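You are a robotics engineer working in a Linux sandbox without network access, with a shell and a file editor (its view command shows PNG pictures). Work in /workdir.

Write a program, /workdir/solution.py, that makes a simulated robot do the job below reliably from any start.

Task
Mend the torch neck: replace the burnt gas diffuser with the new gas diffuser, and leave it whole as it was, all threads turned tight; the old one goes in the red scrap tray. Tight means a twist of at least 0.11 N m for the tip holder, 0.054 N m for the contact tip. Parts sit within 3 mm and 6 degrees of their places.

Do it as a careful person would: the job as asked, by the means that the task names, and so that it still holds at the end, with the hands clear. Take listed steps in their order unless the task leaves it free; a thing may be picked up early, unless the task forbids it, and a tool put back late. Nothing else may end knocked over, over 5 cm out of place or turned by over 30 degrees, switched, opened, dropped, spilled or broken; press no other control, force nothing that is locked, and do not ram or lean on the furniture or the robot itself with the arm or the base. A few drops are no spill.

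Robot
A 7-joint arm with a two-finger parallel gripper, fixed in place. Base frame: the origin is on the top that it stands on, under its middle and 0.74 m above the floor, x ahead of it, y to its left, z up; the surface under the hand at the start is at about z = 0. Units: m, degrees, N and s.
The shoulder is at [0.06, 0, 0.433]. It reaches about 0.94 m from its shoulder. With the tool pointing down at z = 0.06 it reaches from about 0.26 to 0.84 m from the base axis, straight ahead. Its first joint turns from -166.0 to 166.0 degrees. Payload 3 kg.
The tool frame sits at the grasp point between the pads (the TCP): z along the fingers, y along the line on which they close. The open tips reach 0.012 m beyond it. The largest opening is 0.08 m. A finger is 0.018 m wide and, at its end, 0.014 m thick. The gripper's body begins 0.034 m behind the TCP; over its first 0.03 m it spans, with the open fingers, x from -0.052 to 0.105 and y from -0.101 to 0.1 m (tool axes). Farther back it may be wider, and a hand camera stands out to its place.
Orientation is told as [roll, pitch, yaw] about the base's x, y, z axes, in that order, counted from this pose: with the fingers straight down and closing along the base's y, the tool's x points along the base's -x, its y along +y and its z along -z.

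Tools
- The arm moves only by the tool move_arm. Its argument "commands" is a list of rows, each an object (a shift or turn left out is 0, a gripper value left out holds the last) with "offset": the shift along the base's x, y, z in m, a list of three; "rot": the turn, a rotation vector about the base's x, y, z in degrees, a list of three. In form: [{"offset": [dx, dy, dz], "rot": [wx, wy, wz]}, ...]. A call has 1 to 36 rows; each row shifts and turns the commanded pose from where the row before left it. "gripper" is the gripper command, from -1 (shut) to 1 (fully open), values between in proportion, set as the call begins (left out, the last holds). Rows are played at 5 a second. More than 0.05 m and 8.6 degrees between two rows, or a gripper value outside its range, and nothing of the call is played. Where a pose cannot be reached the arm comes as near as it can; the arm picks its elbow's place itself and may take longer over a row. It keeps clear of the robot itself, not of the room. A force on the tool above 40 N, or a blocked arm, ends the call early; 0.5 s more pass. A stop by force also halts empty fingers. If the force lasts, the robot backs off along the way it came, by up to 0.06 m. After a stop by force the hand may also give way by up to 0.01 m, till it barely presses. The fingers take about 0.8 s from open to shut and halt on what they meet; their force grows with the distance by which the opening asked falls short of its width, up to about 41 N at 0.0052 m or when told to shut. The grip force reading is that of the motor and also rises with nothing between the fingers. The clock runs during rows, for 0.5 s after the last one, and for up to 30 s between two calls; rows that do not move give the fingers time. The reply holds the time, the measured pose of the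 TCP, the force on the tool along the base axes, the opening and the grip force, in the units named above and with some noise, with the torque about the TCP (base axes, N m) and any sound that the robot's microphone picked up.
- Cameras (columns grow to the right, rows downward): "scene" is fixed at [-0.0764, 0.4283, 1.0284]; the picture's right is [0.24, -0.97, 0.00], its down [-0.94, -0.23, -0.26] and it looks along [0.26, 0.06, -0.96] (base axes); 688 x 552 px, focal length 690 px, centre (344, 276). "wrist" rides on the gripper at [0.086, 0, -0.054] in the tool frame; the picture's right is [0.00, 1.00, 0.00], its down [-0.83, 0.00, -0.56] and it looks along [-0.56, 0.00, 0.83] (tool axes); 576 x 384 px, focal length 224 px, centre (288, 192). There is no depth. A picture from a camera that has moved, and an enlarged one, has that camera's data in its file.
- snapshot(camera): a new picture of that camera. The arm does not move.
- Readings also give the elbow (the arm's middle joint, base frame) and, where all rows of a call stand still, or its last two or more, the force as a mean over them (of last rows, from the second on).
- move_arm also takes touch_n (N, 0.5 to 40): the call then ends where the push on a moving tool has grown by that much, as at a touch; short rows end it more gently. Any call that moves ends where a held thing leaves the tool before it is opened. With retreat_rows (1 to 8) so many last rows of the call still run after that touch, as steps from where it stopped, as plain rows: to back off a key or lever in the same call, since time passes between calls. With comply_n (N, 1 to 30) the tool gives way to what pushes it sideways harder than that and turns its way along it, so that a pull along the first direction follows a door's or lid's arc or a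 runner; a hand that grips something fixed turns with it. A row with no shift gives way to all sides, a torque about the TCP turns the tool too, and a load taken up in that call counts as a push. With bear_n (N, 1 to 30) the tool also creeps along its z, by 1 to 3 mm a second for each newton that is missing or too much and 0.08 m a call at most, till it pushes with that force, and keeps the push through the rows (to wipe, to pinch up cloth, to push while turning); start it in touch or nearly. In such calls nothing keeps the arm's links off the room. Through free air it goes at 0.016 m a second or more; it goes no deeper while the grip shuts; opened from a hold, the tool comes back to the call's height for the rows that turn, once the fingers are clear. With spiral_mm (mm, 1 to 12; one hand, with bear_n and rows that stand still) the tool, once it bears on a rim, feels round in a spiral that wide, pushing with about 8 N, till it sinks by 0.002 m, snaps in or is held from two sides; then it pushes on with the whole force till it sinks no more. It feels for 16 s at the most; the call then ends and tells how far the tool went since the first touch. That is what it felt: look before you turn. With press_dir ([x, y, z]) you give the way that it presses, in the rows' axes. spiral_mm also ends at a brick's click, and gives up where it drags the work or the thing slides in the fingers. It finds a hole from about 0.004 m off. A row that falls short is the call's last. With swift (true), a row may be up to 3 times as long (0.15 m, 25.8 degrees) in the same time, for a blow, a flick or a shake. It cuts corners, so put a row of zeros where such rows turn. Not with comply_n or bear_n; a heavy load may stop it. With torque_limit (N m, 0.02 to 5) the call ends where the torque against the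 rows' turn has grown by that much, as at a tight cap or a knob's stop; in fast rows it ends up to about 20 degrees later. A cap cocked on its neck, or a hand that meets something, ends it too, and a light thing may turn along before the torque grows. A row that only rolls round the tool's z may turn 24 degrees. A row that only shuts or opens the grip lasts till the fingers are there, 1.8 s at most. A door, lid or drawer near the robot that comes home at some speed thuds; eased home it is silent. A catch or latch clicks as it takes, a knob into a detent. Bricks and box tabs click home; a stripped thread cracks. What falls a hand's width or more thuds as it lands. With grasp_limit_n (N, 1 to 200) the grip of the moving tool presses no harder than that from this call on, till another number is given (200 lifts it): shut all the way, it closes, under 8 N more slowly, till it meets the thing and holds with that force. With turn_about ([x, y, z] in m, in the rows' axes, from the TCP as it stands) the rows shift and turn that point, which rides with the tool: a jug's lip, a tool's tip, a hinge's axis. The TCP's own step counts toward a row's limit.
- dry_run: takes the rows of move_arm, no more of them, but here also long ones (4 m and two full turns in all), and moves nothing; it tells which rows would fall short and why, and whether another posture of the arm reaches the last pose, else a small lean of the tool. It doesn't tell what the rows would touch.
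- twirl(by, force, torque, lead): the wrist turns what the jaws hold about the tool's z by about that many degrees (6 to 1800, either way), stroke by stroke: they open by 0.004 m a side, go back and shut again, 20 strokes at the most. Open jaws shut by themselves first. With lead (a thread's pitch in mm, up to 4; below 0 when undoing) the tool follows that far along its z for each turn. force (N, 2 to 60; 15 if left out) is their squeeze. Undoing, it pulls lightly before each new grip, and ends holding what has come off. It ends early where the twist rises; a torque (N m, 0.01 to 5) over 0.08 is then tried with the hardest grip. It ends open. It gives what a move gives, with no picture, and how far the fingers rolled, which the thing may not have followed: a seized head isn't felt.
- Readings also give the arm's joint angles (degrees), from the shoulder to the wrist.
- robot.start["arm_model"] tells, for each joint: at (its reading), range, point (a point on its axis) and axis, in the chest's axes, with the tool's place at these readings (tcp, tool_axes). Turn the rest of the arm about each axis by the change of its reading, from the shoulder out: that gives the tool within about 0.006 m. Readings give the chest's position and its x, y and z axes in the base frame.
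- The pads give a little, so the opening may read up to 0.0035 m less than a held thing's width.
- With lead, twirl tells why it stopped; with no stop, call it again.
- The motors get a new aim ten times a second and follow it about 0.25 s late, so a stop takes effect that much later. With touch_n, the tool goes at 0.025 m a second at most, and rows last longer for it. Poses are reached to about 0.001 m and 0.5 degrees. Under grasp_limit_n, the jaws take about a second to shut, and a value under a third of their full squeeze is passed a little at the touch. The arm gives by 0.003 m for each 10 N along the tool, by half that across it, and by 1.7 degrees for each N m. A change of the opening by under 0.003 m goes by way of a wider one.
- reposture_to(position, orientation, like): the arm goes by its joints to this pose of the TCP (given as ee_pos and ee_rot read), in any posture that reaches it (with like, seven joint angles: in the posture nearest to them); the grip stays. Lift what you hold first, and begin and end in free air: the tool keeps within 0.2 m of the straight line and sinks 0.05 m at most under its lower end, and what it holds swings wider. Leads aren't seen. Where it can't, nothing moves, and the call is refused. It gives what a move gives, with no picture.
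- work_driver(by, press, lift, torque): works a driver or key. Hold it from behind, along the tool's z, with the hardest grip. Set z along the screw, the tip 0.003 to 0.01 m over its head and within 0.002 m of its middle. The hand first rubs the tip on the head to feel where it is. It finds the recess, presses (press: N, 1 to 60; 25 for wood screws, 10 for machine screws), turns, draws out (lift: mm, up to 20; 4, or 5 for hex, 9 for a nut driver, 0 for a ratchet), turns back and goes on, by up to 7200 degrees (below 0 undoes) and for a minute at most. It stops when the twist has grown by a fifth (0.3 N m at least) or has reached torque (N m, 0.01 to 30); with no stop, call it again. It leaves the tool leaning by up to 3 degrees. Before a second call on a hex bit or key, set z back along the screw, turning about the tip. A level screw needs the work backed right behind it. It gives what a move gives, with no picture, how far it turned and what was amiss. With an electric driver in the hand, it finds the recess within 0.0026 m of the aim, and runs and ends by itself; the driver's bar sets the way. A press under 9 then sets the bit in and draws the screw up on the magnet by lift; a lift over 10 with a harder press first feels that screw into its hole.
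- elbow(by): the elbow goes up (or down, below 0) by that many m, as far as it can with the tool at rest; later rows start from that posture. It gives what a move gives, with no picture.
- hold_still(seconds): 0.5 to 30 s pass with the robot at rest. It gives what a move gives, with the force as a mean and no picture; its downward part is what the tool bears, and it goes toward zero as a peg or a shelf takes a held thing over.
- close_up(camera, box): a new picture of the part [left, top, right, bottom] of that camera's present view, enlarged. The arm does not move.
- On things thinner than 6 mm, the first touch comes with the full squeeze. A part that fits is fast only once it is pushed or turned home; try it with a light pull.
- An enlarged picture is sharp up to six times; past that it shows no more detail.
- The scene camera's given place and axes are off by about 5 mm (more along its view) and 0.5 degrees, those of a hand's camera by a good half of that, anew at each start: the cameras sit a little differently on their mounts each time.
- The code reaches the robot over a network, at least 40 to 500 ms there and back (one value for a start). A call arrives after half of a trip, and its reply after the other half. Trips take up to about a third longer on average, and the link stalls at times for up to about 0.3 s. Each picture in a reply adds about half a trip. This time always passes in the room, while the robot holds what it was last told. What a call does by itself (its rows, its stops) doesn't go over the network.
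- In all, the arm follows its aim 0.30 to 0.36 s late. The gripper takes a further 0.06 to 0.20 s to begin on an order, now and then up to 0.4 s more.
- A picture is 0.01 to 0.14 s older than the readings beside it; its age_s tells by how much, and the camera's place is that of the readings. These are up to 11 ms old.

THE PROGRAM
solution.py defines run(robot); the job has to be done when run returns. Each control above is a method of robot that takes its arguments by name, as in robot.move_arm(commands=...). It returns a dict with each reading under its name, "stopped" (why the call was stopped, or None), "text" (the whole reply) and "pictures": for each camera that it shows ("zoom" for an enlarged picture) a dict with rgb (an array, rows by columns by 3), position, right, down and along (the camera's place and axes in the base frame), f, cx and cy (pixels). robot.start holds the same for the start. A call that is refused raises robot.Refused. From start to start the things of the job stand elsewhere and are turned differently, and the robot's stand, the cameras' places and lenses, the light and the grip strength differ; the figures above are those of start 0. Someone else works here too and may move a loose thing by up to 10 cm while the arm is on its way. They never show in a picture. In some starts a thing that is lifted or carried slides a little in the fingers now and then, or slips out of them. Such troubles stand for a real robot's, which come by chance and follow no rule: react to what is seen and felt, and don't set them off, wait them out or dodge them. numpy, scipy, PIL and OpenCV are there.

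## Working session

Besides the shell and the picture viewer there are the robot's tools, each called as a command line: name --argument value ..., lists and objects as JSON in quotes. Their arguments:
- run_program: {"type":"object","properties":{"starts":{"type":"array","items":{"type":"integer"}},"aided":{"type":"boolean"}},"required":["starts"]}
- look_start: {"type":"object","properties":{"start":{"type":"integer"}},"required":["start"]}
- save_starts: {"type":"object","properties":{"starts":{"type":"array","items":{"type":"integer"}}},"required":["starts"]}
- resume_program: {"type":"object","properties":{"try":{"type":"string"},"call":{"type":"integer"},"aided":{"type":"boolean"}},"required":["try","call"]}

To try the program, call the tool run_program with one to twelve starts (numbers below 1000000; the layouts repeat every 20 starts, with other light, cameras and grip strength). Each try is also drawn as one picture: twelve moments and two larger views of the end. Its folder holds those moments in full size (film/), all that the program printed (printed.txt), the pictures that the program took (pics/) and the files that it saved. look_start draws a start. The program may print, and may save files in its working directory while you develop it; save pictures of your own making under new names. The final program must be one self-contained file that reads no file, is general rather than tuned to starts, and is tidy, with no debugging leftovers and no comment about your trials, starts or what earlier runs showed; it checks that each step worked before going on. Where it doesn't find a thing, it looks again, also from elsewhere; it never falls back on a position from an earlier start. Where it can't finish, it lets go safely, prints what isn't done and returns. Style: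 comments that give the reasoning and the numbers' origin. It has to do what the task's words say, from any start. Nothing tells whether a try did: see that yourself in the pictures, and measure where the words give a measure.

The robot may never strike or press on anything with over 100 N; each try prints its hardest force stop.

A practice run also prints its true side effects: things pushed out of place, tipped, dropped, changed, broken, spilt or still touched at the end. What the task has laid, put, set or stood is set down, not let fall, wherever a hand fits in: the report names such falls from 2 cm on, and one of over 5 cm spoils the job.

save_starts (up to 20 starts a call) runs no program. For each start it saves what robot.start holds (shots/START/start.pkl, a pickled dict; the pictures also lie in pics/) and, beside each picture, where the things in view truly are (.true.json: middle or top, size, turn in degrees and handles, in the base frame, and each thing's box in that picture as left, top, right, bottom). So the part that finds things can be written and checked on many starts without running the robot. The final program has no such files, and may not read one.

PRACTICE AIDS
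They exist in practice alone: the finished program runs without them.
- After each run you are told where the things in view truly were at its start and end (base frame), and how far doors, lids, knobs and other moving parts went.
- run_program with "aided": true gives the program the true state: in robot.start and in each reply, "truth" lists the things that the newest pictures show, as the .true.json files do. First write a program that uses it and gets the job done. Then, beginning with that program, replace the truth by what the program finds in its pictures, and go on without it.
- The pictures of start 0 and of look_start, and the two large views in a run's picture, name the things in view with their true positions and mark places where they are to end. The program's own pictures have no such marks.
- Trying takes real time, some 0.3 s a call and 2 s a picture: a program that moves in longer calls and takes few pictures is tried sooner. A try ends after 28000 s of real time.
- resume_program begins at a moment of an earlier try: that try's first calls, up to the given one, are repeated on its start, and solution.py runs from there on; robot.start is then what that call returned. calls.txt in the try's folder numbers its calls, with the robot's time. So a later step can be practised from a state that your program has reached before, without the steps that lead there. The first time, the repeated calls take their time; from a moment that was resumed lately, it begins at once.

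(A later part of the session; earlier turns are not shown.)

```bash
cd /workdir/work/src && cat a_head.py c_arm.py d_room.py
```

```text
"""Mend a torch neck: swap its burnt gas diffuser for the new one.

From the bottom up, the torch's upright stem carries the diffuser, a spatter ring, the tip holder (on a thread, with
the contact tip screwed into it) and, over them all, the nozzle (a push fit). The robot stands the nozzle, the holder
and the ring on the bench, sets the burnt diffuser into the scrap tray, and builds the torch up again with the new one.

Big things are found by their colours, the parts by matching their outlines to the edges in the hand camera's
pictures. Each part is looked at before it is taken from the bench, while it is held and after it is put; when it is
not as expected, it is set down or searched for, and its step starts over. Units are m, degrees and N.
"""
from collections import namedtuple
from functools import cached_property, partial
from itertools import chain, islice, product

import cv2
import numpy as np
from scipy.spatial import ConvexHull
from scipy.spatial.transform import Rotation

UP = np.array([0.0, 0.0, 1.0])


class Trouble(Exception):
    """A step did not work; the caller may look again and retry."""


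class Jolt(Trouble):
    """The robot stopped a call at its force limit."""


class Failure(Exception):
    """A step cannot be done."""


def heading(degrees):
    """The level unit vector at this angle from the base's x."""
    return np.array([np.cos(np.radians(degrees)), np.sin(np.radians(degrees)), 0.0])


def bearing(vector):
    return float(np.degrees(np.arctan2(vector[1], vector[0])))


def wrap(degrees):
    return (degrees + 180.0) % 360.0 - 180.0


def unit(vector):
    return vector / np.linalg.norm(vector, axis=-1, keepdims=True)


def at_height(point, z):
    return np.array([point[0], point[1], z], float)


def spin(degrees):
    return Rotation.from_euler('z', degrees, degrees=True).as_matrix()


def box(*values):
    """All combinations of these xs, ys and zs; of two each, they are a box's corners."""
    return np.array(list(product(*values)), float)


def cheapest(options):
    """The things of a list of (cost, thing), in the order of their costs."""
    return [thing for _, thing in sorted(options, key=lambda option: option[0])]


# ---------------------------------------------------------------- the arm

SHOULDER = np.array([0.06, 0.0, 0.433])
TOOL_DOWN = np.diag([-1.0, 1.0, -1.0])
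# From the arm's model: the wrist's centre lies 0.207 m behind the TCP and 0.088 m aside; upper arm and forearm
# are 0.327 and 0.393 m long. The elbow's stops leave 0.20 to 0.72 m between shoulder and wrist; keep inside that.
WRIST_BACK, WRIST_ASIDE, UPPER_ARM, FOREARM = 0.207, 0.088, 0.327, 0.393
WRIST_NEAREST, WRIST_FARTHEST = 0.235, 0.690
# The last joint reads about (bearing of the TCP - yaw) and runs from -209 to 119 degrees: so yaw - bearing may
# lie in this range, with a reserve for the elbow's swing.
YAW_RANGE = (-105.0, 195.0)
FINGER_REACH = 0.012


class Pose(namedtuple('Pose', 'p yaw pitch roll', defaults=(0.0, 0.0))):
    """A place of the TCP with a yaw that counts whole turns. Pitch is the lean about the jaws' closing line."""

    @property
    def axes(self):
        return Rotation.from_euler('xyz', [self.roll, self.pitch, self.yaw], degrees=True).as_matrix() @ TOOL_DOWN

    def moved(self, shift):
        return self._replace(p=self.p + shift)

    def at_height(self, z):
        return self._replace(p=at_height(self.p, z))

    def backed(self, distance):
        return self.moved(-distance * self.axes[:, 2])

    def towards(self, other, share):
        return Pose(*(a + (b - a) * share for a, b in zip(self, other)))


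def line(start, end, step=0.04, turn=8.0):
    """The poses of a straight move, one a row; a row may shift 0.05 m and turn 8.6 degrees at the most."""
    angle = np.hypot(abs(end.yaw - start.yaw) + abs(end.roll - start.roll), end.pitch - start.pitch)
    count = int(np.ceil(max(np.linalg.norm(end.p - start.p) / step, angle / turn, 1)))
    return [start.towards(end, (i + 1) / count) for i in range(count)]


def arm_points(pose):
    """Wrist centre and elbow for this pose, with the elbow upright."""
    along = pose.axes[:, 2]
    flange = pose.p - WRIST_BACK * along
    out = flange - SHOULDER
    wrist = flange - WRIST_ASIDE * unit(out - (out @ along) * along)
    span = np.linalg.norm(wrist - SHOULDER)
    line = (wrist - SHOULDER) / span
    run = (span ** 2 + UPPER_ARM ** 2 - FOREARM ** 2) / (2 * span)
    rise = np.sqrt(max(UPPER_ARM ** 2 - run ** 2, 0.0))
    return wrist, SHOULDER + run * line + rise * unit(UP - line[2] * line)


def overreach(pose):
    """How far the wrist lies beyond (+) or short of (-) its comfortable range."""
    span = np.linalg.norm(arm_points(pose)[0] - SHOULDER)
    return span - np.clip(span, WRIST_NEAREST, WRIST_FARTHEST)


def within_reach(pose):
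    """The pose, shifted to or from the base as far as the reach needs."""
    outward = heading(bearing(pose.p - SHOULDER))
    for _ in range(8):
        excess = overreach(pose)
        if abs(excess) < 0.0005:
            break
        pose = pose.moved(-excess * outward)
    return pose


def yaws_like(yaw, point, period=360.0):
    """All yaws, equal to this one but for whole periods, that the last joint allows at that point."""
    low, high = bearing(point - SHOULDER) + np.array(YAW_RANGE)
    return np.arange(low + (yaw - low) % period, high, period)


class Arm:
    """Moves the tool and keeps account of the commanded pose, which the robot does not tell."""

    def __init__(self, robot):
        self.robot = robot
        self.reply = robot.start
        self.holding = False
        self.opening = self.width
        self.take_over()

    @property
    def axes(self):
        return Rotation.from_euler('xyz', self.reply['ee_rot'], degrees=True).as_matrix() @ TOOL_DOWN

    @property
    def p(self):
        return np.array(self.reply['ee_pos'], float)

    @property
    def width(self):
        return self.reply['grip_width']

    def take_over(self):
        """After a call that ended early, the commanded pose is where the tool is. The last joint tells which
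        whole turn the yaw is in."""
        roll, pitch, yaw = self.reply['ee_rot']
        about = bearing(self.p - SHOULDER) - self.reply['joint angles'][6]
        self.aim = Pose(self.p, about + wrap(yaw - about), pitch, roll)
        self.arrivals = 1

    def rows(self, poses):
        return [{'offset': (pose.p - before.p).tolist(),
                 'rot': Rotation.from_matrix(pose.axes @ before.axes.T).as_rotvec(degrees=True).tolist()}
                for before, pose in zip([self.aim] + poses, poses)]

    def play(self, poses, **options):
        """Plays the poses; tells whether a touch or a twist ended them early."""
        for first in range(0, len(poses), 36):
            batch = poses[first:first + 36]
            self.reply = self.robot.move_arm(commands=self.rows(batch), **options)
            stop, fell_short = self.reply['stopped'] or '', 'out of reach' in self.reply['text']
            self.aim = batch[-1]
            if stop or fell_short or 'bear_n' in options:
                self.take_over()
            # The thinnest thing gripped reads 0.01 m, so jaws under 0.006 m are empty.
            if self.holding and (self.width < 0.006 or 'left the tool' in stop):
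                self.holding = False
                raise Trouble('it slipped out of the fingers')
            if 'passed its limit' in stop:
                raise Jolt('the force on the hand was too high')
            if stop and ('touch_n' in options or 'torque_limit' in options or 'bear_n' in options):
                return True
            if stop or fell_short:
                raise Trouble(stop or 'the arm fell short')
        return False

    def go(self, pose, step=0.04, turn=8.0, rest=0, **options):
        return self.play(line(self.aim, pose, step, turn) + [pose] * rest, **options)

    def shift(self, dz, **options):
        return self.go(self.aim.moved(dz * UP), **options)

    def arrive(self, path):
        """Plays a path through free air. The tool then rests within some 0.5 mm of its command, on either side:
        the mean of these misses is the error of the account."""
        self.play(path + path[-1:])
        self.arrivals += 1
        self.aim = self.aim.moved((self.p - self.aim.p) / min(self.arrivals, 10))

    def open(self, width):
        self.holding, self.opening = False, width
        self.play([self.aim], gripper=float(np.clip(width / 0.04 - 1, -1, 1)))

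    def shut(self):
        """First slowly, under 8 N, so as to flick nothing away; then with the full force. That is as high as the
        robot's force limit, so squeezing a fixed part may end the call: the jaws are then told once more."""
        self.play([self.aim], gripper=-1.0, grasp_limit_n=7)
        try:
            self.play([self.aim], gripper=-1.0, grasp_limit_n=200)
        except Jolt:
            self.play([self.aim], gripper=-1.0)

    def give_way(self):
        """Takes the side load off the tool: the arm gives 0.00015 m for each newton across it."""
        self.go(self.aim.moved(0.00015 * at_height(self.reply['force'], 0.0)))

    def can_play(self, poses):
        """Asks the robot whether a path is within its joints' range and clear of its own body."""
        picked = [poses[i] for i in np.unique(np.linspace(0, len(poses) - 1, 30).round().astype(int))]
        try:
            return 'fall short' not in self.robot.dry_run(commands=self.rows(picked))['text']
        except self.robot.Refused:
            return False

    def reposture(self, pose):
        """Goes by the joints to a downward pose high over the bench, with the elbow upright; tells whether it could."""
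        turn = bearing(pose.p - SHOULDER)
        try:
            self.reply = self.robot.reposture_to(position=pose.p.tolist(), orientation=[0, 0, wrap(pose.yaw)],
                                                 like=[turn, 0, 0, 110, 0, 70, turn - pose.yaw])
        except self.robot.Refused:
            return False
        self.take_over()
        return True


# ---------------------------------------------------------------- keeping clear

class Solid:
    """A convex obstacle."""

    def __init__(self, corners):
        self.planes = np.unique(ConvexHull(corners).equations.round(6), axis=0)
        self.top = corners[:, 2].max()

    def distance(self, points):
        """Distance outside the solid; at its edges it comes out somewhat too small, which is the safe side."""
        return (points @ self.planes[:, :3].T + self.planes[:, 3]).max(axis=-1)


def placed(corners, origin, yaw):
    return corners @ spin(yaw).T + at_height(origin, 0.0)


# The robot's pedestal with its foot and its post, as measured in the scene pictures.
PEDESTAL = [Solid(box((-0.18, 0.155), (-0.135, 0.225), (0.0, 0.1))),
            Solid(box((-0.1, 0.14), (-0.1, 0.1), (0.1, 0.5))),
            Solid(box((-0.2, -0.12), (0.14, 0.22), (0.1, 1.2)))]


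def grid(xs, ys, zs, step=0.014):
    """Points that fill a box."""
    return box(*(np.linspace(a, b, int(np.ceil(abs(b - a) / step)) + 1) for a, b in (xs, ys, zs)))


# The hand in tool axes, from the robot's description: the palm, the camera on its arm, and the wrist behind.
HAND = np.vstack([grid((-0.052, 0.035), (-0.101, 0.101), (-0.034, -0.034)),
                  grid((-0.052, 0.035), (-0.101, 0.101), (-0.065, -0.1), 0.035),
                  grid((0.035, 0.11), (-0.022, 0.022), (-0.034, -0.076)),
                  grid((-0.06, 0.06), (-0.06, 0.06), (-0.13, -0.25), 0.04)])


def finger_points(opening):
    """The fingers in tool axes: 0.018 m wide, 0.014 m thick at their ends and twice that at the palm."""
    inner = opening / 2
    finger = np.vstack([grid((-0.009, 0.009), (inner, inner + 0.014), (FINGER_REACH, -0.008), 0.009),
                        grid((-0.011, 0.011), (inner + 0.004, inner + 0.022), (-0.02, -0.02), 0.009),
                        grid((-0.011, 0.011), (inner + 0.008, inner + 0.028), (-0.03, -0.03), 0.009)])
    return np.vstack([finger, finger * [1, -1, 1]])


def forearm_points(pose):
    """The underside of wrist and forearm: 0.06 m thick about their axis, and bulging to 0.11 m at the sides."""
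    wrist, elbow = arm_points(pose)
    side = heading(bearing(wrist - SHOULDER) + 90)
    return np.array([wrist + (elbow - wrist) * share + side * aside - UP * (0.06 if abs(aside) < 0.1 else 0.03)
                     for share in np.arange(-0.15, 0.6, 0.05) for aside in np.linspace(-0.11, 0.11, 9)])


def gap(points, solids):
    return min((solid.distance(points).min() for solid in solids), default=1.0)


def in_view(point, eye, solids):
    """Whether no solid is at the point or hides it from the eye."""
    return gap(np.linspace(point, eye, 100), solids + PEDESTAL) > 0


def hand_gap(pose, solids):
    """The least distance of palm, camera and forearm from the bench and the solids."""
    hand = HAND @ pose.axes.T + pose.p
    return min(hand[:, 2].min(), gap(hand, solids + PEDESTAL), gap(forearm_points(pose), solids))


def finger_gap(pose, opening, solids):
    return gap(finger_points(opening) @ pose.axes.T + pose.p, solids + PEDESTAL)


# Paths keep this clear of everything. A long part can slide down by 0.03 m before its end leaves the pads, so a
# load is lifted by the sum of both before it travels.
CLEARANCE, SLIDE = 0.015, 0.03
LIFT = CLEARANCE + SLIDE


def route(arm, goal, solids, load):
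    """Up, across and down to the goal, at the lowest height where hand and load (points in tool axes) stay
    clear, or as clear as they are at the path's ends."""
    def clearance(pose):
        carried = load @ pose.axes.T
        ends = pose.p + np.vstack([finger_points(arm.width) @ pose.axes.T, carried, carried - SLIDE * UP])
        return min(hand_gap(pose, solids), ends[:, 2].min(), gap(ends, solids + PEDESTAL))

    start = arm.aim
    wanted = min(CLEARANCE, clearance(start), clearance(goal)) - 0.001
    for height in np.arange(min(start.p[2], goal.p[2]), 0.5, 0.02):
        corners = [start] + [end.at_height(max(height, end.p[2])) for end in (start, goal)]
        corners = [a for a, b in zip(corners, [None] + corners) if b is None or differ(a, b)]
        corners += [goal] * differ(corners[-1], goal)
        legs = list(zip(corners, corners[1:]))
        if all(clearance(within_reach(pose)) >= wanted for a, b in legs for pose in line(a, b, 0.02)):
            path = [start]
            for pose in [within_reach(pose) for a, b in legs for pose in line(a, b)][:-1] + [goal]:
                path += line(path[-1], pose, 0.048, 8.2)
            return path[1:]
    return None


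def differ(a, b):
    return not np.allclose(np.hstack(a), np.hstack(b), rtol=0, atol=1e-5)
```

```bash
cd /workdir/work/src && cat b_sight.py b_parts.py
```

```text
# ---------------------------------------------------------------- pictures

class Picture:
    """A picture with its camera. The offset corrects the camera's place; the hand's hulls mark what it hides."""

    def __init__(self, data, offset=0.0, hand=()):
        self.eye = np.array(data['position'], float) + offset
        self.basis = np.array([data['right'], data['down'], data['along']], float)
        self.focal = data['f']
        self.centre = np.array([data['cx'], data['cy']]) - 0.5
        # Logarithms turn light and colour cast into constants; the 6 keeps the grain of dark places down.
        self.log = np.log(np.asarray(data['rgb'], np.float32) + 6)
        self.size = np.array(self.log.shape[1::-1])
        self.visible = np.ones(self.log.shape[:2], np.float32)
        for points in hand:
            cv2.fillConvexPoly(self.visible, cv2.convexHull(self.pixels(points).round().astype(np.int32)), 0.0)
        self.edge_fields = {}

    def pixels(self, points):
        local = (points - self.eye) @ self.basis.T
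        return self.centre + self.focal * local[..., :2] / np.maximum(local[..., 2:], 0.005)

    def read(self, image, pixels):
        """The image's values at these pixels, 0 beyond its border."""
        flat = np.resize(pixels.astype(np.float32), (pixels.size // 2000 + 1, 1000, 2))
        values = cv2.remap(image, flat, None, cv2.INTER_LINEAR).reshape(-1, *image.shape[2:])
        return values[:pixels.size // 2].reshape(*pixels.shape[:-1], *image.shape[2:])

    def at(self, image, points):
        return self.read(image, self.pixels(points))

    @cached_property
    def colours(self):
        """Masks of the things' colours, told from the bench's own green so that light and cast drop out."""
        red, green, blue = cv2.split(cv2.GaussianBlur(self.log, (0, 0), 0.7))
        tints = np.dstack([red - green, blue - green, (red + green + blue) / 3])
        # A cast trades red for blue and leaves their sum, which is about -0.14 on the bench and 0 on grey things.
        greenish = (abs(tints[..., 0] + tints[..., 1] + 0.15) < 0.06) & (abs(tints[..., 0] - tints[..., 1]) < 0.35)
        red, blue, light = cv2.split(tints - (np.median(tints[greenish], axis=0) if greenish.any() else 0))
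        # Measured (red, blue): plate (-0.3, 0.14), rack (0.27, -0.28), tray (1.2, 0.05), paper (0.12, 0.02).
        # Each bound lies about halfway between such a colour and its neighbour's.
        masks = {'teal': (red < -0.13) & (blue > 0.06) & (blue < 0.3) & (blue < -0.75 * red),
                 'tan': (red > 0.15) & (red < 0.5) & (blue < -0.14),
                 'red': (red > 0.55) & (blue > -0.15),
                 'white': (abs(red - 0.13) < 0.1) & (abs(blue - 0.02) < 0.11) & (light > 0.2),
                 'bench': (abs(red) < 0.08) & (abs(blue) < 0.07) & (red + blue < 0.08) & (abs(light + 0.1) < 0.5)}
        # The rack's labels count as rack: they are up to 19 pixels long.
        filled = cv2.morphologyEx(masks['tan'].astype(np.uint8), cv2.MORPH_CLOSE, np.ones((19, 19)))
        masks['tan'] |= (filled > 0) & ~masks['bench']
        return {name: mask * self.visible for name, mask in masks.items()}

    def near(self, colour, pixels):
        """A mask of the places within so many pixels of that colour."""
        return cv2.dilate(self.colours[colour], np.ones((2 * int(pixels) + 1,) * 2))

    @cached_property
    def specks(self):
        """A mask of what is small and stands out from its surroundings by 15 % in some colour."""
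        grey = (self.log * 45).astype(np.uint8)
        odd = cv2.absdiff(grey, cv2.medianBlur(grey, 31)).max(axis=2) > 0.15 * 45
        return cv2.morphologyEx(odd * self.visible, cv2.MORPH_CLOSE, np.ones((9, 9)))

    def edges(self, blur):
        """The edges as vectors at twice their angle, so that dark-to-light and light-to-dark count alike.
        Their length nears 1 for steps of well over 8 % in brightness."""
        blur = round(max(blur, 0.6), 1)
        if blur not in self.edge_fields:
            down, right = np.gradient(cv2.GaussianBlur(self.log, (0, 0), blur), axis=(0, 1))
            field = np.dstack([(right ** 2 - down ** 2).mean(axis=2), (2 * right * down).mean(axis=2)])
            field *= 2 * np.pi * (blur ** 2 + 0.5)
            step = np.sqrt(np.linalg.norm(field, axis=2)) + 1e-6
            self.edge_fields[blur] = field * (self.visible / (step * (step + 0.08)))[..., None]
        return self.edge_fields[blur]


def climb(score, seeds, steps, rounds=9):
    """The best-scoring pose near the seeds: the best are tried a step to each side, ever fewer of them and with
    ever smaller steps. The score also gets the step's share of the first, to blur by."""
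    around = np.array(list(product((0, -1, 1), repeat=len(steps)))) * np.array(steps)
    poses = np.asarray(seeds, float)
    for share in 0.65 ** np.arange(rounds + 1):
        values = np.concatenate([score(poses[i:i + 3000], share) for i in range(0, len(poses), 3000)])
        best = poses[np.argsort(-values)[:4 + int(60 * share ** 2)]]
        poses = np.unique((best[:, None] + around * share).reshape(-1, len(steps)), axis=0)
    return best[0], float(values.max())


def patch(middle, reach, step):
    """Level places (x, y) that fill a circle."""
    line = np.arange(-(reach // step), reach // step + 1) * step
    places = np.stack(np.meshgrid(line, line), axis=-1).reshape(-1, 2)
    return places[np.linalg.norm(places, axis=1) <= reach] + middle[:2]


def with_yaws(places, step):
    yaws = np.arange(0, 360, step)
    return np.column_stack([np.repeat(places, len(yaws), axis=0), np.tile(yaws, len(places))])


# ---------------------------------------------------------------- the things on the bench

STEM_TOP = 0.136


def rim(xs, ys, z, out):
    """Points along a level rectangle's sides, that much outside of it."""
    (x0, x1), (y0, y1) = xs, ys
    return np.vstack([grid(xs, (y, y), (z, z), (x1 - x0) / 12) for y in (y0 - out, y1 + out)] +
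                     [grid((x, x), ys, (z, z), (y1 - y0) / 8) for x in (x0 - out, x1 + out)])


def sloped(points):
    """Lays level points onto the leaflet's face, which rises 0.26 m over 0.147 m."""
    return np.column_stack([points[:, 0], np.outer(points[:, 1], unit(np.array([0.147, 0.26])))])


class Fixture:
    """A thing known by a coloured rectangular face; all sizes are measured in the pictures."""

    def __init__(self, colour, xs, ys, heights, bodies, lay=lambda points: points, marks=None):
        self.colour, self.bodies, self.marks = colour, bodies, marks
        self.half_sizes = np.ptp([xs, ys], axis=1) / 2
        self.step = min(np.ptp(ys) / 6, 0.03)
        self.inside, self.outside = (
            lay(np.vstack([rim(xs, ys, z, side * self.step * 0.5 ** i) for z in heights for i in range(4)]))
            for side in (-1, 1))
        self.middle = self.inside.mean(axis=0)

    def score(self, pictures, poses, share):
        """For the share of the outline where the colour ends; against, where it goes on or bench lies inside."""
        def world(points):
            level = (points[:, 0] + 1j * points[:, 1]) * np.exp(1j * np.radians(poses[:, 2:]))
            return np.dstack([level.real + poses[:, :1], level.imag + poses[:, 1:2], 0 * level.real + points[:, 2]])

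        inside, outside = world(self.inside), world(self.outside)
        total = 0.0
        for picture in pictures:
            own, pale, bench = (picture.colours[name] for name in (self.colour, 'white', 'bench'))
            within = picture.at(np.dstack([own, bench]), inside)
            beyond = picture.at(picture.visible - np.maximum(1.5 * own, pale), outside)
            outline = (within[..., 0] * beyond).mean(axis=1)
            if self.marks:
                colour, points = self.marks
                outline *= 0.2 + 0.8 * picture.at(picture.near(colour, 2 + 12 * share), world(points)).mean(axis=1)
            total += outline - within[..., 1].mean(axis=1) / 4
        return total

    def refine(self, pictures, seeds):
        return climb(partial(self.score, pictures), seeds, [self.step, self.step, 6.0], 10)

    def find(self, pictures, middle, reach):
        """Place and yaw of the best match within reach, and its score: up to about 1 for each picture."""
        places = patch(middle, reach, self.step)
        points = np.column_stack([places, np.full(len(places), self.middle[2])])
        seen = sum(picture.at(picture.near(self.colour, 15), points) for picture in pictures)
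        seeds = with_yaws(places[seen > 0.5], 10)
        if not len(seeds):
            return None, 0.0
        shift = complex(*self.middle[:2]) * np.exp(1j * np.radians(seeds[:, 2]))
        return self.refine(pictures, seeds - np.column_stack([shift.real, shift.imag, 0 * shift.real]))

    def solids(self, pose):
        return [Solid(placed(body, pose, pose[2])) for body in self.bodies]


# The torch's frame has its origin under the upright stem and x towards the clamp, whose top is white. Its bodies
# are plate, clamp, neck, collar and stem, and the wall, along which it is screwed to the bench.
TORCH = Fixture('teal', (-0.0405, 0.1375), (-0.044, 0.044), [0.006],
                [box((-0.0405, 0.1375), (-0.044, 0.044), (0, 0.006)),
                 box((0.05, 0.14), (-0.027, 0.027), (0, 0.06)),
                 box((-0.014, 0.055), (-0.014, 0.014), (0, 0.085)),
                 box((-0.009, 0.009), (-0.009, 0.009), (0, 0.1)),
                 box((-0.005, 0.005), (-0.005, 0.005), (0, STEM_TOP)),
                 box((-1.0, 1.0), (-0.6, -0.465), (0, 1.2))],
                marks=('white', grid((0.058, 0.083), (-0.02, 0.02), (0.055, 0.055))))
RACK = Fixture('tan', (-0.145, 0.145), (-0.035, 0.035), [0.014], [box((-0.145, 0.145), (-0.035, 0.035), (0, 0.014))])
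TRAY = Fixture('red', (-0.065, 0.065), (-0.048, 0.048), [0.0, 0.03],
               [box((x, x + 0.005), (-0.048, 0.048), (0, 0.03)) for x in (-0.065, 0.06)] +
               [box((-0.065, 0.065), (y, y + 0.005), (0, 0.03)) for y in (-0.048, 0.043)])
# Floor and wall are as pale as the leaflet, but lack its teal drawings.
LEAFLET = Fixture('white', (-0.21, 0.21), (0.0, 0.3), [0.0],
                  [np.vstack([box((-0.21, 0.21), (0, 0.193), (0,)), box((-0.21, 0.21), (0.14, 0.153), (0.265,))])],
                  sloped, ('teal', sloped(np.vstack([box((0.12, 0.155, 0.19), (0.052, 0.085), (0,)),
                                                     [(0.065, 0.042, 0), (-0.127, 0.188, 0)]]))))


# ---------------------------------------------------------------- the torch's parts

Sighting = namedtuple('Sighting', 'score foot axis')
# A held part's foot and axis, in tool axes.
Hold = namedtuple('Hold', 'foot axis')


def best_of(sightings):
    return max(sightings, key=lambda seen: seen.score, default=Sighting(0.0, None, UP))


def level(height):
    """A floor of one height."""
    return lambda places: np.full(len(places), height)


class Part:
    """A turned part. Its profile is a list of (radius, height over its foot), as measured in enlarged pictures;
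    seat is its foot's height on the torch, grip the TCP's height over its foot, width what the jaws then read.
    Lying, it is gripped lying_grip from its foot; set down with up to steady degrees of tilt, it rights itself.
    Foot and axis tell where it rests or, while that is not known, where it was last."""

    def __init__(self, name, profile, bores, seat, grip, width, lying_grip, steady):
        self.name, self.seat, self.grip, self.width = name, seat, grip, width
        self.lying_grip, self.steady = lying_grip, steady
        self.radius, self.height = np.max(profile, axis=0)
        self.short = self.height < 0.03
        self.known, self.foot, self.axis = False, None, UP
        # Samples along the sides: radius, height, slope, length, left or right.
        flanks = []
        for (r0, z0), (r1, z1) in zip(profile, profile[1:]):
            count = int(np.ceil((z1 - z0) / 0.004))
            flanks += [(r0 + (r1 - r0) * share, z0 + (z1 - z0) * share, (r1 - r0) / (z1 - z0), (z1 - z0) / count, side)
                       for share in (np.arange(count) + 0.5) / count for side in (-1, 1)]
        self.flanks = np.array(flanks).T
        # Samples round the end faces: radius, height, angle, the way the face looks, whether it is a bore.
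        circles = [(*profile[0], -1, 0), (*profile[-1], 1, 0), (bores[0], 0, -1, 1), (bores[1], self.height, 1, 1)]
        self.circles = np.array([(r, z, angle, facing, bore) for r, z, facing, bore in circles if r
                                 for angle in np.linspace(-np.pi, np.pi, 20, endpoint=False) + np.pi / 20]).T

    def rests(self, foot, axis=UP):
        self.known, self.foot, self.axis = True, foot, axis

    def middle(self, pose):
        """The part's middle for anything that has a foot and an axis: itself, a sighting or a hold."""
        return pose.foot + self.height / 2 * pose.axis

    def points(self, pose):
        """Points on a cylinder round the part."""
        across = unit(np.cross(pose.axis, (0.6, 0.8, 0.01)))
        circle = [np.cos(a) * across + np.sin(a) * np.cross(pose.axis, across) for a in np.arange(8) * np.pi / 4]
        return np.array([pose.foot + z * pose.axis + self.radius * out for out in circle
                         for z in np.linspace(0, self.height, 2 + int(self.height / 0.015))])

    def outline(self, feet, axes, eye):
        """For each pose, the part's edges as seen from the eye: short strokes (middles, vectors), none if hidden."""
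        high = ((eye - feet) * axes).sum(axis=1, keepdims=True)
        aside = eye - feet - high * axes
        far = np.linalg.norm(aside, axis=1, keepdims=True) + 1e-9
        frame = np.stack([aside / far, np.cross(axes, aside / far), axes], axis=1)
        # A side shows as an edge where its tangent plane passes through the eye.
        r, z, slope, length, side = self.flanks
        cos = (r + slope * (high - z)) / far
        sin = side * np.sqrt(np.clip(1 - cos ** 2, 0, 1))
        middles = [np.dstack([r * cos, r * sin, z + 0 * cos])]
        strokes = [np.dstack([slope * cos, slope * sin, 1 + 0 * cos]) * (length * (abs(cos) < 1))[..., None]]
        r, z, angle, facing, bore = self.circles
        cos, sin = np.cos(angle), np.sin(angle)
        shown = (facing * (high - z) > 0.2 * far) | ((bore == 0) & (cos * far > r))
        middles.append(np.column_stack([r * cos, r * sin, z]) + 0 * far[..., None])
        strokes.append(np.column_stack([-sin, cos, 0 * r]) * (r * np.pi / 10 * shown)[..., None])
        return feet[:, None] + np.hstack(middles) @ frame, np.hstack(strokes) @ frame

    def match(self, picture, feet, axes, blur):
        """How well the picture's edges run along the outline: about 0 on average, 0.5 to 0.8 on the part."""
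        middles, strokes = self.outline(feet, axes + 0 * feet, picture.eye)
        pixels = picture.pixels(middles)
        strokes = (picture.pixels(middles + strokes) - pixels) @ np.array([1, 1j])
        length = abs(strokes) + 1e-9
        edges = picture.read(picture.edges(blur), pixels) @ np.array([1, 1j])
        return -(edges.conj() * strokes ** 2 / length).real.sum(axis=1) / length.sum(axis=1)

    def fit(self, picture, posed, seeds, steps):
        """The best match near the seeds; posed turns an array of them into feet and axes. The picture is blurred by
        0.0012 m at first, so that no edge falls between two seeds, and by 0.00025 m in the end."""
        scale = picture.focal / np.linalg.norm(posed(seeds[:1])[0] + self.height / 2 * UP - picture.eye)

        def score(poses, share):
            return self.match(picture, *posed(poses), scale * max(0.0012 * share, 0.00025))

        best, value = climb(score, seeds, steps)
        (foot,), (axis,) = posed(best[None])
        return Sighting(value, foot, axis)

    def resting(self, floor, poses):
        """Feet and axes for poses on the floor: (x, y) stands, (x, y, yaw) lies with its middle there."""
        places = np.column_stack([poses[:, :2], floor(poses[:, :2])])
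        if poses.shape[1] == 2:
            return places, UP + 0 * places
        axes = np.column_stack([np.cos(np.radians(poses[:, 2])), np.sin(np.radians(poses[:, 2])), 0 * poses[:, 2]])
        return places + self.radius * UP - axes * self.height / 2, axes

    def fit_resting(self, picture, middle, reach, floor, lying=False):
        """The best match within reach of that place, standing or lying on the floor (a height for each place)."""
        seeds, steps = patch(middle, reach, 0.002), [0.002, 0.002]
        if lying:
            # In one step of turn, the part's ends move by under 0.005 m.
            turn = 180 / round(self.height / 0.003 + 6)
            seeds, steps = with_yaws(patch(middle, reach, 0.003), turn), [0.003, 0.003, turn]
        return self.fit(picture, partial(self.resting, floor), seeds, steps)

    def fit_freely(self, picture, foot):
        """The best upright match near a fair guess, with the distance from the camera free too: the size tells it."""
        ray = unit(foot + self.height * UP - picture.eye)
        across = unit(np.cross(ray, picture.basis[1]))
        ways = np.array([across, np.cross(ray, across), ray])
        return self.fit(picture, lambda shifts: (foot + shifts @ ways, UP + 0 * shifts), np.zeros((1, 3)),
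                        [0.001, 0.001, 0.005])

    def fit_held(self, picture, tcp, tool_axes, hold):
        """The best match in the jaws. They let the part slide along its axis, and a long one swing about their
        closing line; a little play along that line takes up the camera's error."""
        along = hold.foot @ hold.axis

        def posed(poses):
            axes = Rotation.from_euler('y', poses[:, 1:2], degrees=True).apply(hold.axis)
            feet = hold.foot - along * hold.axis + (along - poses[:, :1]) * axes + poses[:, 2:] * [0, 1, 0]
            return tcp + feet @ tool_axes.T, axes @ tool_axes.T

        slides = np.arange(-0.002, along + self.height + FINGER_REACH, 0.002)
        seeds = box(slides, (0,) if self.short else range(-40, 41, 4), (0,))
        return self.fit(picture, posed, seeds, [0.0015, 0 if self.short else 3, 0.0006])

    def suspects(self, picture, places, floor, lying):
        """Of these places, those that look most like the part in a wide picture, each 0.02 m from the others."""
        tops = np.column_stack([places, floor(places) + (self.radius if lying else self.height)])
        poses = places[picture.at(picture.specks, tops) > 0.5]
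        if lying:
            poses = with_yaws(poses, 20 if self.short else 10)
        scores = np.concatenate([[]] + [self.match(picture, *self.resting(floor, poses[first:first + 3000]), 0.8)
                                        for first in range(0, len(poses), 3000)])
        # A few pixels wide, a part still scores over 0.3.
        while scores.max(initial=0) > 0.3:
            place = poses[scores.argmax(), :2]
            yield at_height(place, floor(place[None])[0])
            scores[np.linalg.norm(poses[:, :2] - place, axis=1) < 0.02] = 0

    def brightness(self, picture, seen):
        """The grey level that a quarter of the part exceeds in the picture."""
        inner = 0.8 * self.points(seen) + 0.2 * self.middle(seen)
        return np.exp(np.percentile(picture.at(picture.log, inner).mean(axis=1), 75))


def torch_parts():
    """Nozzle, tip holder with its contact tip, spatter ring, burnt diffuser, new diffuser. The fingertips stay
    0.0015 m clear of what a short part stands on, and the palm 0.006 m clear of a long part's top. The steady tilt
    is about half of that at which the part would topple."""
    nozzle = [(0.0133, 0.0), (0.0133, 0.069), (0.0105, 0.097)]
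    holder = [(0.0086, 0.0), (0.0086, 0.023), (0.0058, 0.026), (0.0058, 0.047), (0.003, 0.0532)]
    ring = [(0.0095, 0.0), (0.0095, 0.0086), (0.0088, 0.0092)]
    diffuser = [(0.0094, 0.0), (0.0094, 0.0158)]
    return (Part('nozzle', nozzle, (0.0105, 0.0082), 0.084, 0.070, 0.0263, 0.068, 5),
            Part('tip holder', holder, (0.005, 0), 0.125, 0.026, 0.0168, 0.043, 10),
            Part('spatter ring', ring, (0.0072, 0.0072), 0.116, 0.0135, 0.018, 0.0045, 30),
            Part('burnt diffuser', diffuser, (0.007, 0.007), 0.1, 0.014, 0.018, 0.008, 25),
            Part('new diffuser', diffuser, (0.007, 0.007), 0.1, 0.014, 0.018, 0.008, 25))
```

```bash
cd /workdir/work/src && cat e_look.py
```

```text
# ---------------------------------------------------------------- knowing what is where

# The hand's camera looks 34 degrees off the fingers: with that lean it looks straight down.
CAMERA_LEAN = 34.0
# From 0.44 m it takes in 1.1 by 0.7 m of bench, and the fingers pass 0.12 m over the leaflet.
OVERVIEW_HEIGHT = 0.44
# With a part's top this far beyond the TCP, all of it shows above the fingers.
VIEW_GAP = 0.045
# Enlarged, a part matches by 0.5 (shiny, and lying on what it mirrors) to 0.8, and clutter by under 0.4.
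GOOD_MATCH, SURE_MATCH = 0.45, 0.65
# The burnt diffuser's grey level is under 95, the new one's over 130 even in the shade.
PALE = 112


class Workplace:
    """The robot's knowledge of the bench, and its ways of looking and of getting about."""

    def __init__(self, robot):
        self.robot, self.arm = robot, Arm(robot)
        self.parts = self.nozzle, self.holder, self.ring, self.burnt, self.new = torch_parts()
        self.held = self.hold = None
        self.places = {}
        self.overviews = []
        self.camera = (np.array(robot.start['pictures']['wrist']['position']) - self.arm.p) @ self.arm.axes
        self.camera_error = np.zeros(3)

    @property
    def torch(self):
        return at_height(self.places[TORCH], 0.0)

    @property
    def load(self):
        """The held part's points in tool axes."""
        return self.held.points(self.hold) if self.held else np.zeros((0, 3))

    def covers(self, fixture, places):
        """Which of these places lie on the fixture's level face."""
        if fixture not in self.places:
            return np.zeros(np.shape(places)[:-1], bool)
        pose = self.places[fixture]
        local = (places[..., :2] - pose[:2]) @ spin(pose[2])[:2, :2] - fixture.middle[:2]
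        return (abs(local) < fixture.half_sizes).all(axis=-1)

    def floor(self, places):
        """The height on which a part at these places rests: bench, rack, torch plate or the tray's floor."""
        return np.max([height * self.covers(fixture, places)
                       for fixture, height in ((RACK, 0.014), (TORCH, 0.006), (TRAY, 0.004))], axis=0)

    def under(self, point):
        return at_height(point, self.floor(point))

    def over_torch(self, point):
        return np.linalg.norm((point - self.torch)[:2]) < 0.02 and point[2] > 0.07

    def on_torch(self, part):
        return part.known and self.over_torch(part.foot)

    def solids(self, without=None):
        solids = [solid for fixture, pose in self.places.items() for solid in fixture.solids(pose)]
        return solids + [Solid(part.points(part)) for part in self.parts if part.known and part is not without]

    # ---- getting about

    def rise(self):
        self.arm.go(within_reach(self.arm.aim.at_height(max(self.arm.aim.p[2], OVERVIEW_HEIGHT))))

    def straighten(self, point):
        """Brings the hand high up on the way to that point, with the elbow upright. Where the forearm is hooked
        behind the robot's post, the joints find a way only by a place close to the shoulder and off to one side."""
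        arm = self.arm
        goal = within_reach(Pose(0.4 * heading(bearing(point)) + OVERVIEW_HEIGHT * UP, bearing(point)))
        self.rise()
        now = bearing(arm.p - SHOULDER)
        for swing in (40, -40, 70, -70):
            if arm.reposture(goal):
                return
            arm.reposture(Pose(at_height(SHOULDER + 0.265 * heading(now + swing), 0.6), goal.yaw))
        arm.reposture(goal)

    def approach(self, options, lead_in=lambda pose: pose):
        """Of the options (cost, pose), takes the cheapest that the arm can get to, and goes as far as its lead-in.
        If the joints allow none from here, the arm first straightens its posture, high over the bench."""
        arm, solids, poses = self.arm, self.solids(), cheapest(options)[:30]
        for fresh_posture in (False, True) if poses else ():
            if fresh_posture:
                self.straighten(poses[0].p)
            for pose in poses:
                path = route(arm, lead_in(pose), solids, self.load)
                if path and arm.can_play(path + line(path[-1], pose)):
                    arm.arrive(path)
                    return pose
        raise Trouble('the hand cannot get there')

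    def turning_cost(self, yaw):
        return abs(yaw - self.arm.aim.yaw) / 50

    # ---- taking pictures

    def hand_picture(self, data):
        """A picture of the hand's camera, in which the empty fingers and the palm are masked."""
        arm = self.arm
        fingers = finger_points(arm.width)
        hand = [fingers[fingers[:, 1] > 0], fingers[fingers[:, 1] < 0], box((-0.05, 0.02), (-0.1, 0.1), (-0.04,))]
        return Picture(data, arm.axes @ self.camera_error, [points @ arm.axes.T + arm.p for points in hand])

    def snap(self):
        return self.hand_picture(self.robot.snapshot(camera='wrist')['pictures']['wrist'])

    def enlarge(self, wide, point, reach):
        """The surroundings of a point in the present view, enlarged; past six times there is no more detail."""
        half = np.clip(reach * wide.focal / np.linalg.norm(point - wide.eye), wide.size[1] / 12, wide.size[1] / 2 - 1)
        middle = np.clip(wide.pixels(point), half, wide.size - half)
        corners = [int(value) for value in (*(middle - half), *(middle + half))]
        return self.hand_picture(self.robot.close_up(camera='wrist', box=corners)['pictures']['zoom'])

    def overview(self, point, turn=0.0):
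        """A picture straight down on that point, or from as near as the arm's reach and the wall allow, with the
        hand turned by about so much from its present yaw."""
        options, solids = [], self.solids()
        for yaw, share in product(yaws_like(0, point, 15), (1.0, 0.75, 0.5)):
            wanted = Pose(at_height(point, OVERVIEW_HEIGHT), yaw, CAMERA_LEAN)
            wanted = wanted.moved(-wanted.axes @ self.camera)
            pose = within_reach(wanted.moved((share - 1) * at_height(point - self.arm.p, 0)))
            miss = abs(abs(wrap(yaw - self.arm.aim.yaw)) - turn) / 50 + 20 * np.linalg.norm(pose.p - wanted.p)
            if hand_gap(pose, solids) > 0.03:
                options.append((miss + self.turning_cost(yaw) / 10, pose))
        self.approach(options)
        return self.snap()

    def overviews_round(self, middle):
        """Overviews with their places: over that point both ways round, as the fingers hide a part of each picture,
        and then from its four sides."""
        sides = [(middle + 0.2 * heading(bearing(middle) + angle), 0) for angle in (180, 0, 90, 270)]
        for point, turn in [(middle, 0), (middle, 150)] + sides:
            yield self.overview(point, turn), point

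    # ---- the survey

    def find_torch(self):
        """The scene camera gives a first guess unless the arm is in its way; the hand's camera has to confirm it."""
        ahead = bearing(self.arm.p)
        for turn in (0, 0, -45, 45, -90, 90):
            scene = Picture(self.robot.snapshot(camera='scene')['pictures']['scene'])
            guess, score = TORCH.find([scene], np.zeros(3), 0.9)
            point = at_height(guess, 0) if score > 0.3 and turn == 0 else 0.35 * heading(ahead + turn)
            self.straighten(point)
            pose, score = TORCH.find([self.overview(point)], point, 0.6)
            if score > 0.4:
                return pose
        raise Failure('the torch is not to be seen')

    def survey(self):
        """Finds torch, tray, rack and leaflet. Seen whole, each scores over 0.4 a picture; look-alikes under 0.15."""
        self.overviews, self.camera_error = [], np.zeros(3)
        self.places[TORCH] = self.find_torch()
        for picture, _ in self.overviews_round(self.torch):
            self.overviews.append((picture, self.arm.axes))
            for fixture in (TORCH, TRAY, RACK, LEAFLET) if len(self.overviews) > 1 else ():
                pose, score = fixture.find([picture for picture, _ in self.overviews], self.torch, 0.6)
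                if score > 0.3:
                    self.places[fixture] = pose
            if len(self.places) == 4 and len(self.overviews) > 1:
                break
        if TRAY not in self.places:
            raise Failure('the scrap tray is not to be seen')
        self.nozzle.rests(at_height(self.torch, self.nozzle.seat))
        self.calibrate()
        for part in self.parts[:4]:
            part.rests(at_height(self.torch, part.seat))
        self.new.foot = self.torch
        return True

    def calibrate(self):
        """Looks at the nozzle from three sides. The camera's error turns with the hand and the torch does not,
        which tells both; the nozzle's size in the pictures tells the error in height."""
        nozzle, looks = self.nozzle, []
        for turn in (-45, 45, 135, 0, 90, 180):
            self.approach([(0, Pose(nozzle.foot + (nozzle.height + VIEW_GAP) * UP, bearing(self.torch) + turn))])
            picture = self.enlarge(self.snap(), nozzle.foot + 0.065 * UP, 0.05)
            seen = nozzle.fit_freely(picture, nozzle.fit_resting(picture, nozzle.foot, 0.02, level(nozzle.seat)).foot)
            if seen.score > GOOD_MATCH:
                looks.append((picture, self.arm.axes, seen.foot))
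            if len(looks) == 3:
                break
        else:
            raise Trouble('the nozzle is not to be seen on the torch')
        height = np.mean([foot[2] for _, _, foot in looks])
        feet = np.array([nozzle.fit_resting(picture, foot, 0.003, level(height)).foot for picture, _, foot in looks])
        system = np.vstack([np.hstack([np.eye(3)[:, :2], -axes]) for _, axes, _ in looks])
        answer = np.linalg.lstsq(system, (feet - nozzle.seat * UP).ravel(), rcond=None)[0]
        self.camera_error = answer[2:]
        for picture, axes in self.overviews:
            picture.eye += axes @ self.camera_error
        for fixture, pose in self.places.items():
            self.places[fixture], _ = fixture.refine([picture for picture, _ in self.overviews], [pose])
        self.places[TORCH][:2] = answer[:2]

    # ---- looking for parts

    def look_at_torch(self, part):
        """Sees whether that part is on the torch, and how high; a second look is from another side."""
        top = max(STEM_TOP, part.seat + part.height)
        for turn in (0, 90):
            self.approach([(abs(abs(yaw - self.arm.aim.yaw) - turn), Pose(at_height(self.torch, top + VIEW_GAP), yaw))
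                           for yaw in yaws_like(self.arm.aim.yaw, self.torch, 30)])
            middle = at_height(self.torch, part.seat + part.height * 0.65)
            # Up and down the stem, and 0.0015 m to either side for the camera's error.
            tries = box(np.linspace(-0.0015, 0.0015, 7), np.arange(part.seat - 0.02, top, 0.0002))
            feet = self.torch + tries @ [self.arm.axes[:, 1], UP]
            scores = part.match(self.enlarge(self.snap(), middle, 0.03 + part.height / 4), feet, UP, 2.0)
            foot = at_height(self.torch, feet[scores.argmax(), 2])
            # The stem hides some of the outline. Lower than its seat, the outline has only found the part beneath.
            if scores.max() > 0.4 and foot[2] > part.seat - 0.003:
                part.rests(foot)
                return True
        part.known = False
        return False

    def doubts(self, part, picture, seen):
        """Counts the reasons to doubt a sighting: the rack's labels look like lying parts, ring and diffuser are
        alike but for their height, and the two diffusers but for their shade."""
        lying, middle = seen.axis[2] < 0.5, part.middle(seen)
        twin = (self.new if part is self.ring else self.ring).fit_resting(picture, middle, 0.005, self.floor, lying)
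        return sum([lying and self.covers(RACK, middle),
                    part.short and twin.score > seen.score + 0.03,
                    part is (self.burnt if part.brightness(picture, seen) > PALE else self.new)])

    def recognise(self, part, wide, places):
        """Enlarges these places in turn until the part is seen for sure, and gives the best sighting. One doubt
        takes a sure sighting down to a good one."""
        sightings, solids = [], self.solids(part)
        for place in places:
            picture = self.enlarge(wide, place + part.height / 2 * UP, 0.027 + part.height / 2)
            for lying in (False, True):
                seen = part.fit_resting(picture, place, 0.012, self.floor, lying)
                if seen.score > GOOD_MATCH and in_view(part.middle(seen), picture.eye, solids):
                    doubts = self.doubts(part, picture, seen)
                    sightings.append(seen._replace(score=seen.score - doubts * (SURE_MATCH - GOOD_MATCH)))
            if best_of(sightings).score > SURE_MATCH:
                break
        return best_of(sightings)

    def likely_places(self, part, wide, middle, reach):
        """The likeliest places in a wide picture, on the bench and what lies flat on it: three each for the part
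        standing and lying, within 0.2 m of the middle and beyond, so that clutter in one place crowds nothing out."""
        places, solids = patch(middle, reach, 0.003), self.solids(part)
        ground = wide.at(wide.near('bench', 12), np.column_stack([places, np.zeros(len(places))]))
        places = places[(ground > 0.5) | (self.floor(places) > 0)]
        near = np.linalg.norm(places - middle[:2], axis=1) < 0.2
        for lying, some in product((False, True), (places[near], places[~near])):
            yield from islice((place for place in part.suspects(wide, some, self.floor, lying)
                               if in_view(place + part.radius * UP, wide.eye, solids)), 3)

    def look_closely(self, part):
        """Looks, from where the hand is, at where the part should be and then round about; tells whether it is seen."""
        wide, place = self.snap(), self.under(part.middle(part))
        seen = self.recognise(part, wide, chain([place], self.likely_places(part, wide, place, 0.15)))
        part.known = False
        if seen.score > GOOD_MATCH:
            part.rests(seen.foot, seen.axis)
        return part.known

    def search(self, part):
        """Looks for a part on the torch, if it was there last, then from above its last place and above the torch.
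        The more pictures have shown nothing better, the weaker a sighting will do."""
        last, sightings = part.foot, []
        for middle in (last, self.torch):
            if self.over_torch(last) and self.look_at_torch(part):
                return True
            for number, (wide, point) in enumerate(self.overviews_round(at_height(middle, 0.0))):
                sightings.append(self.recognise(part, wide, self.likely_places(part, wide, point, 0.5)))
                seen = best_of(sightings)
                if seen.score > max(SURE_MATCH - 0.07 * number, GOOD_MATCH):
                    part.rests(seen.foot, seen.axis)
                    return True
        raise Failure(f'the {part.name} is not to be seen')
```

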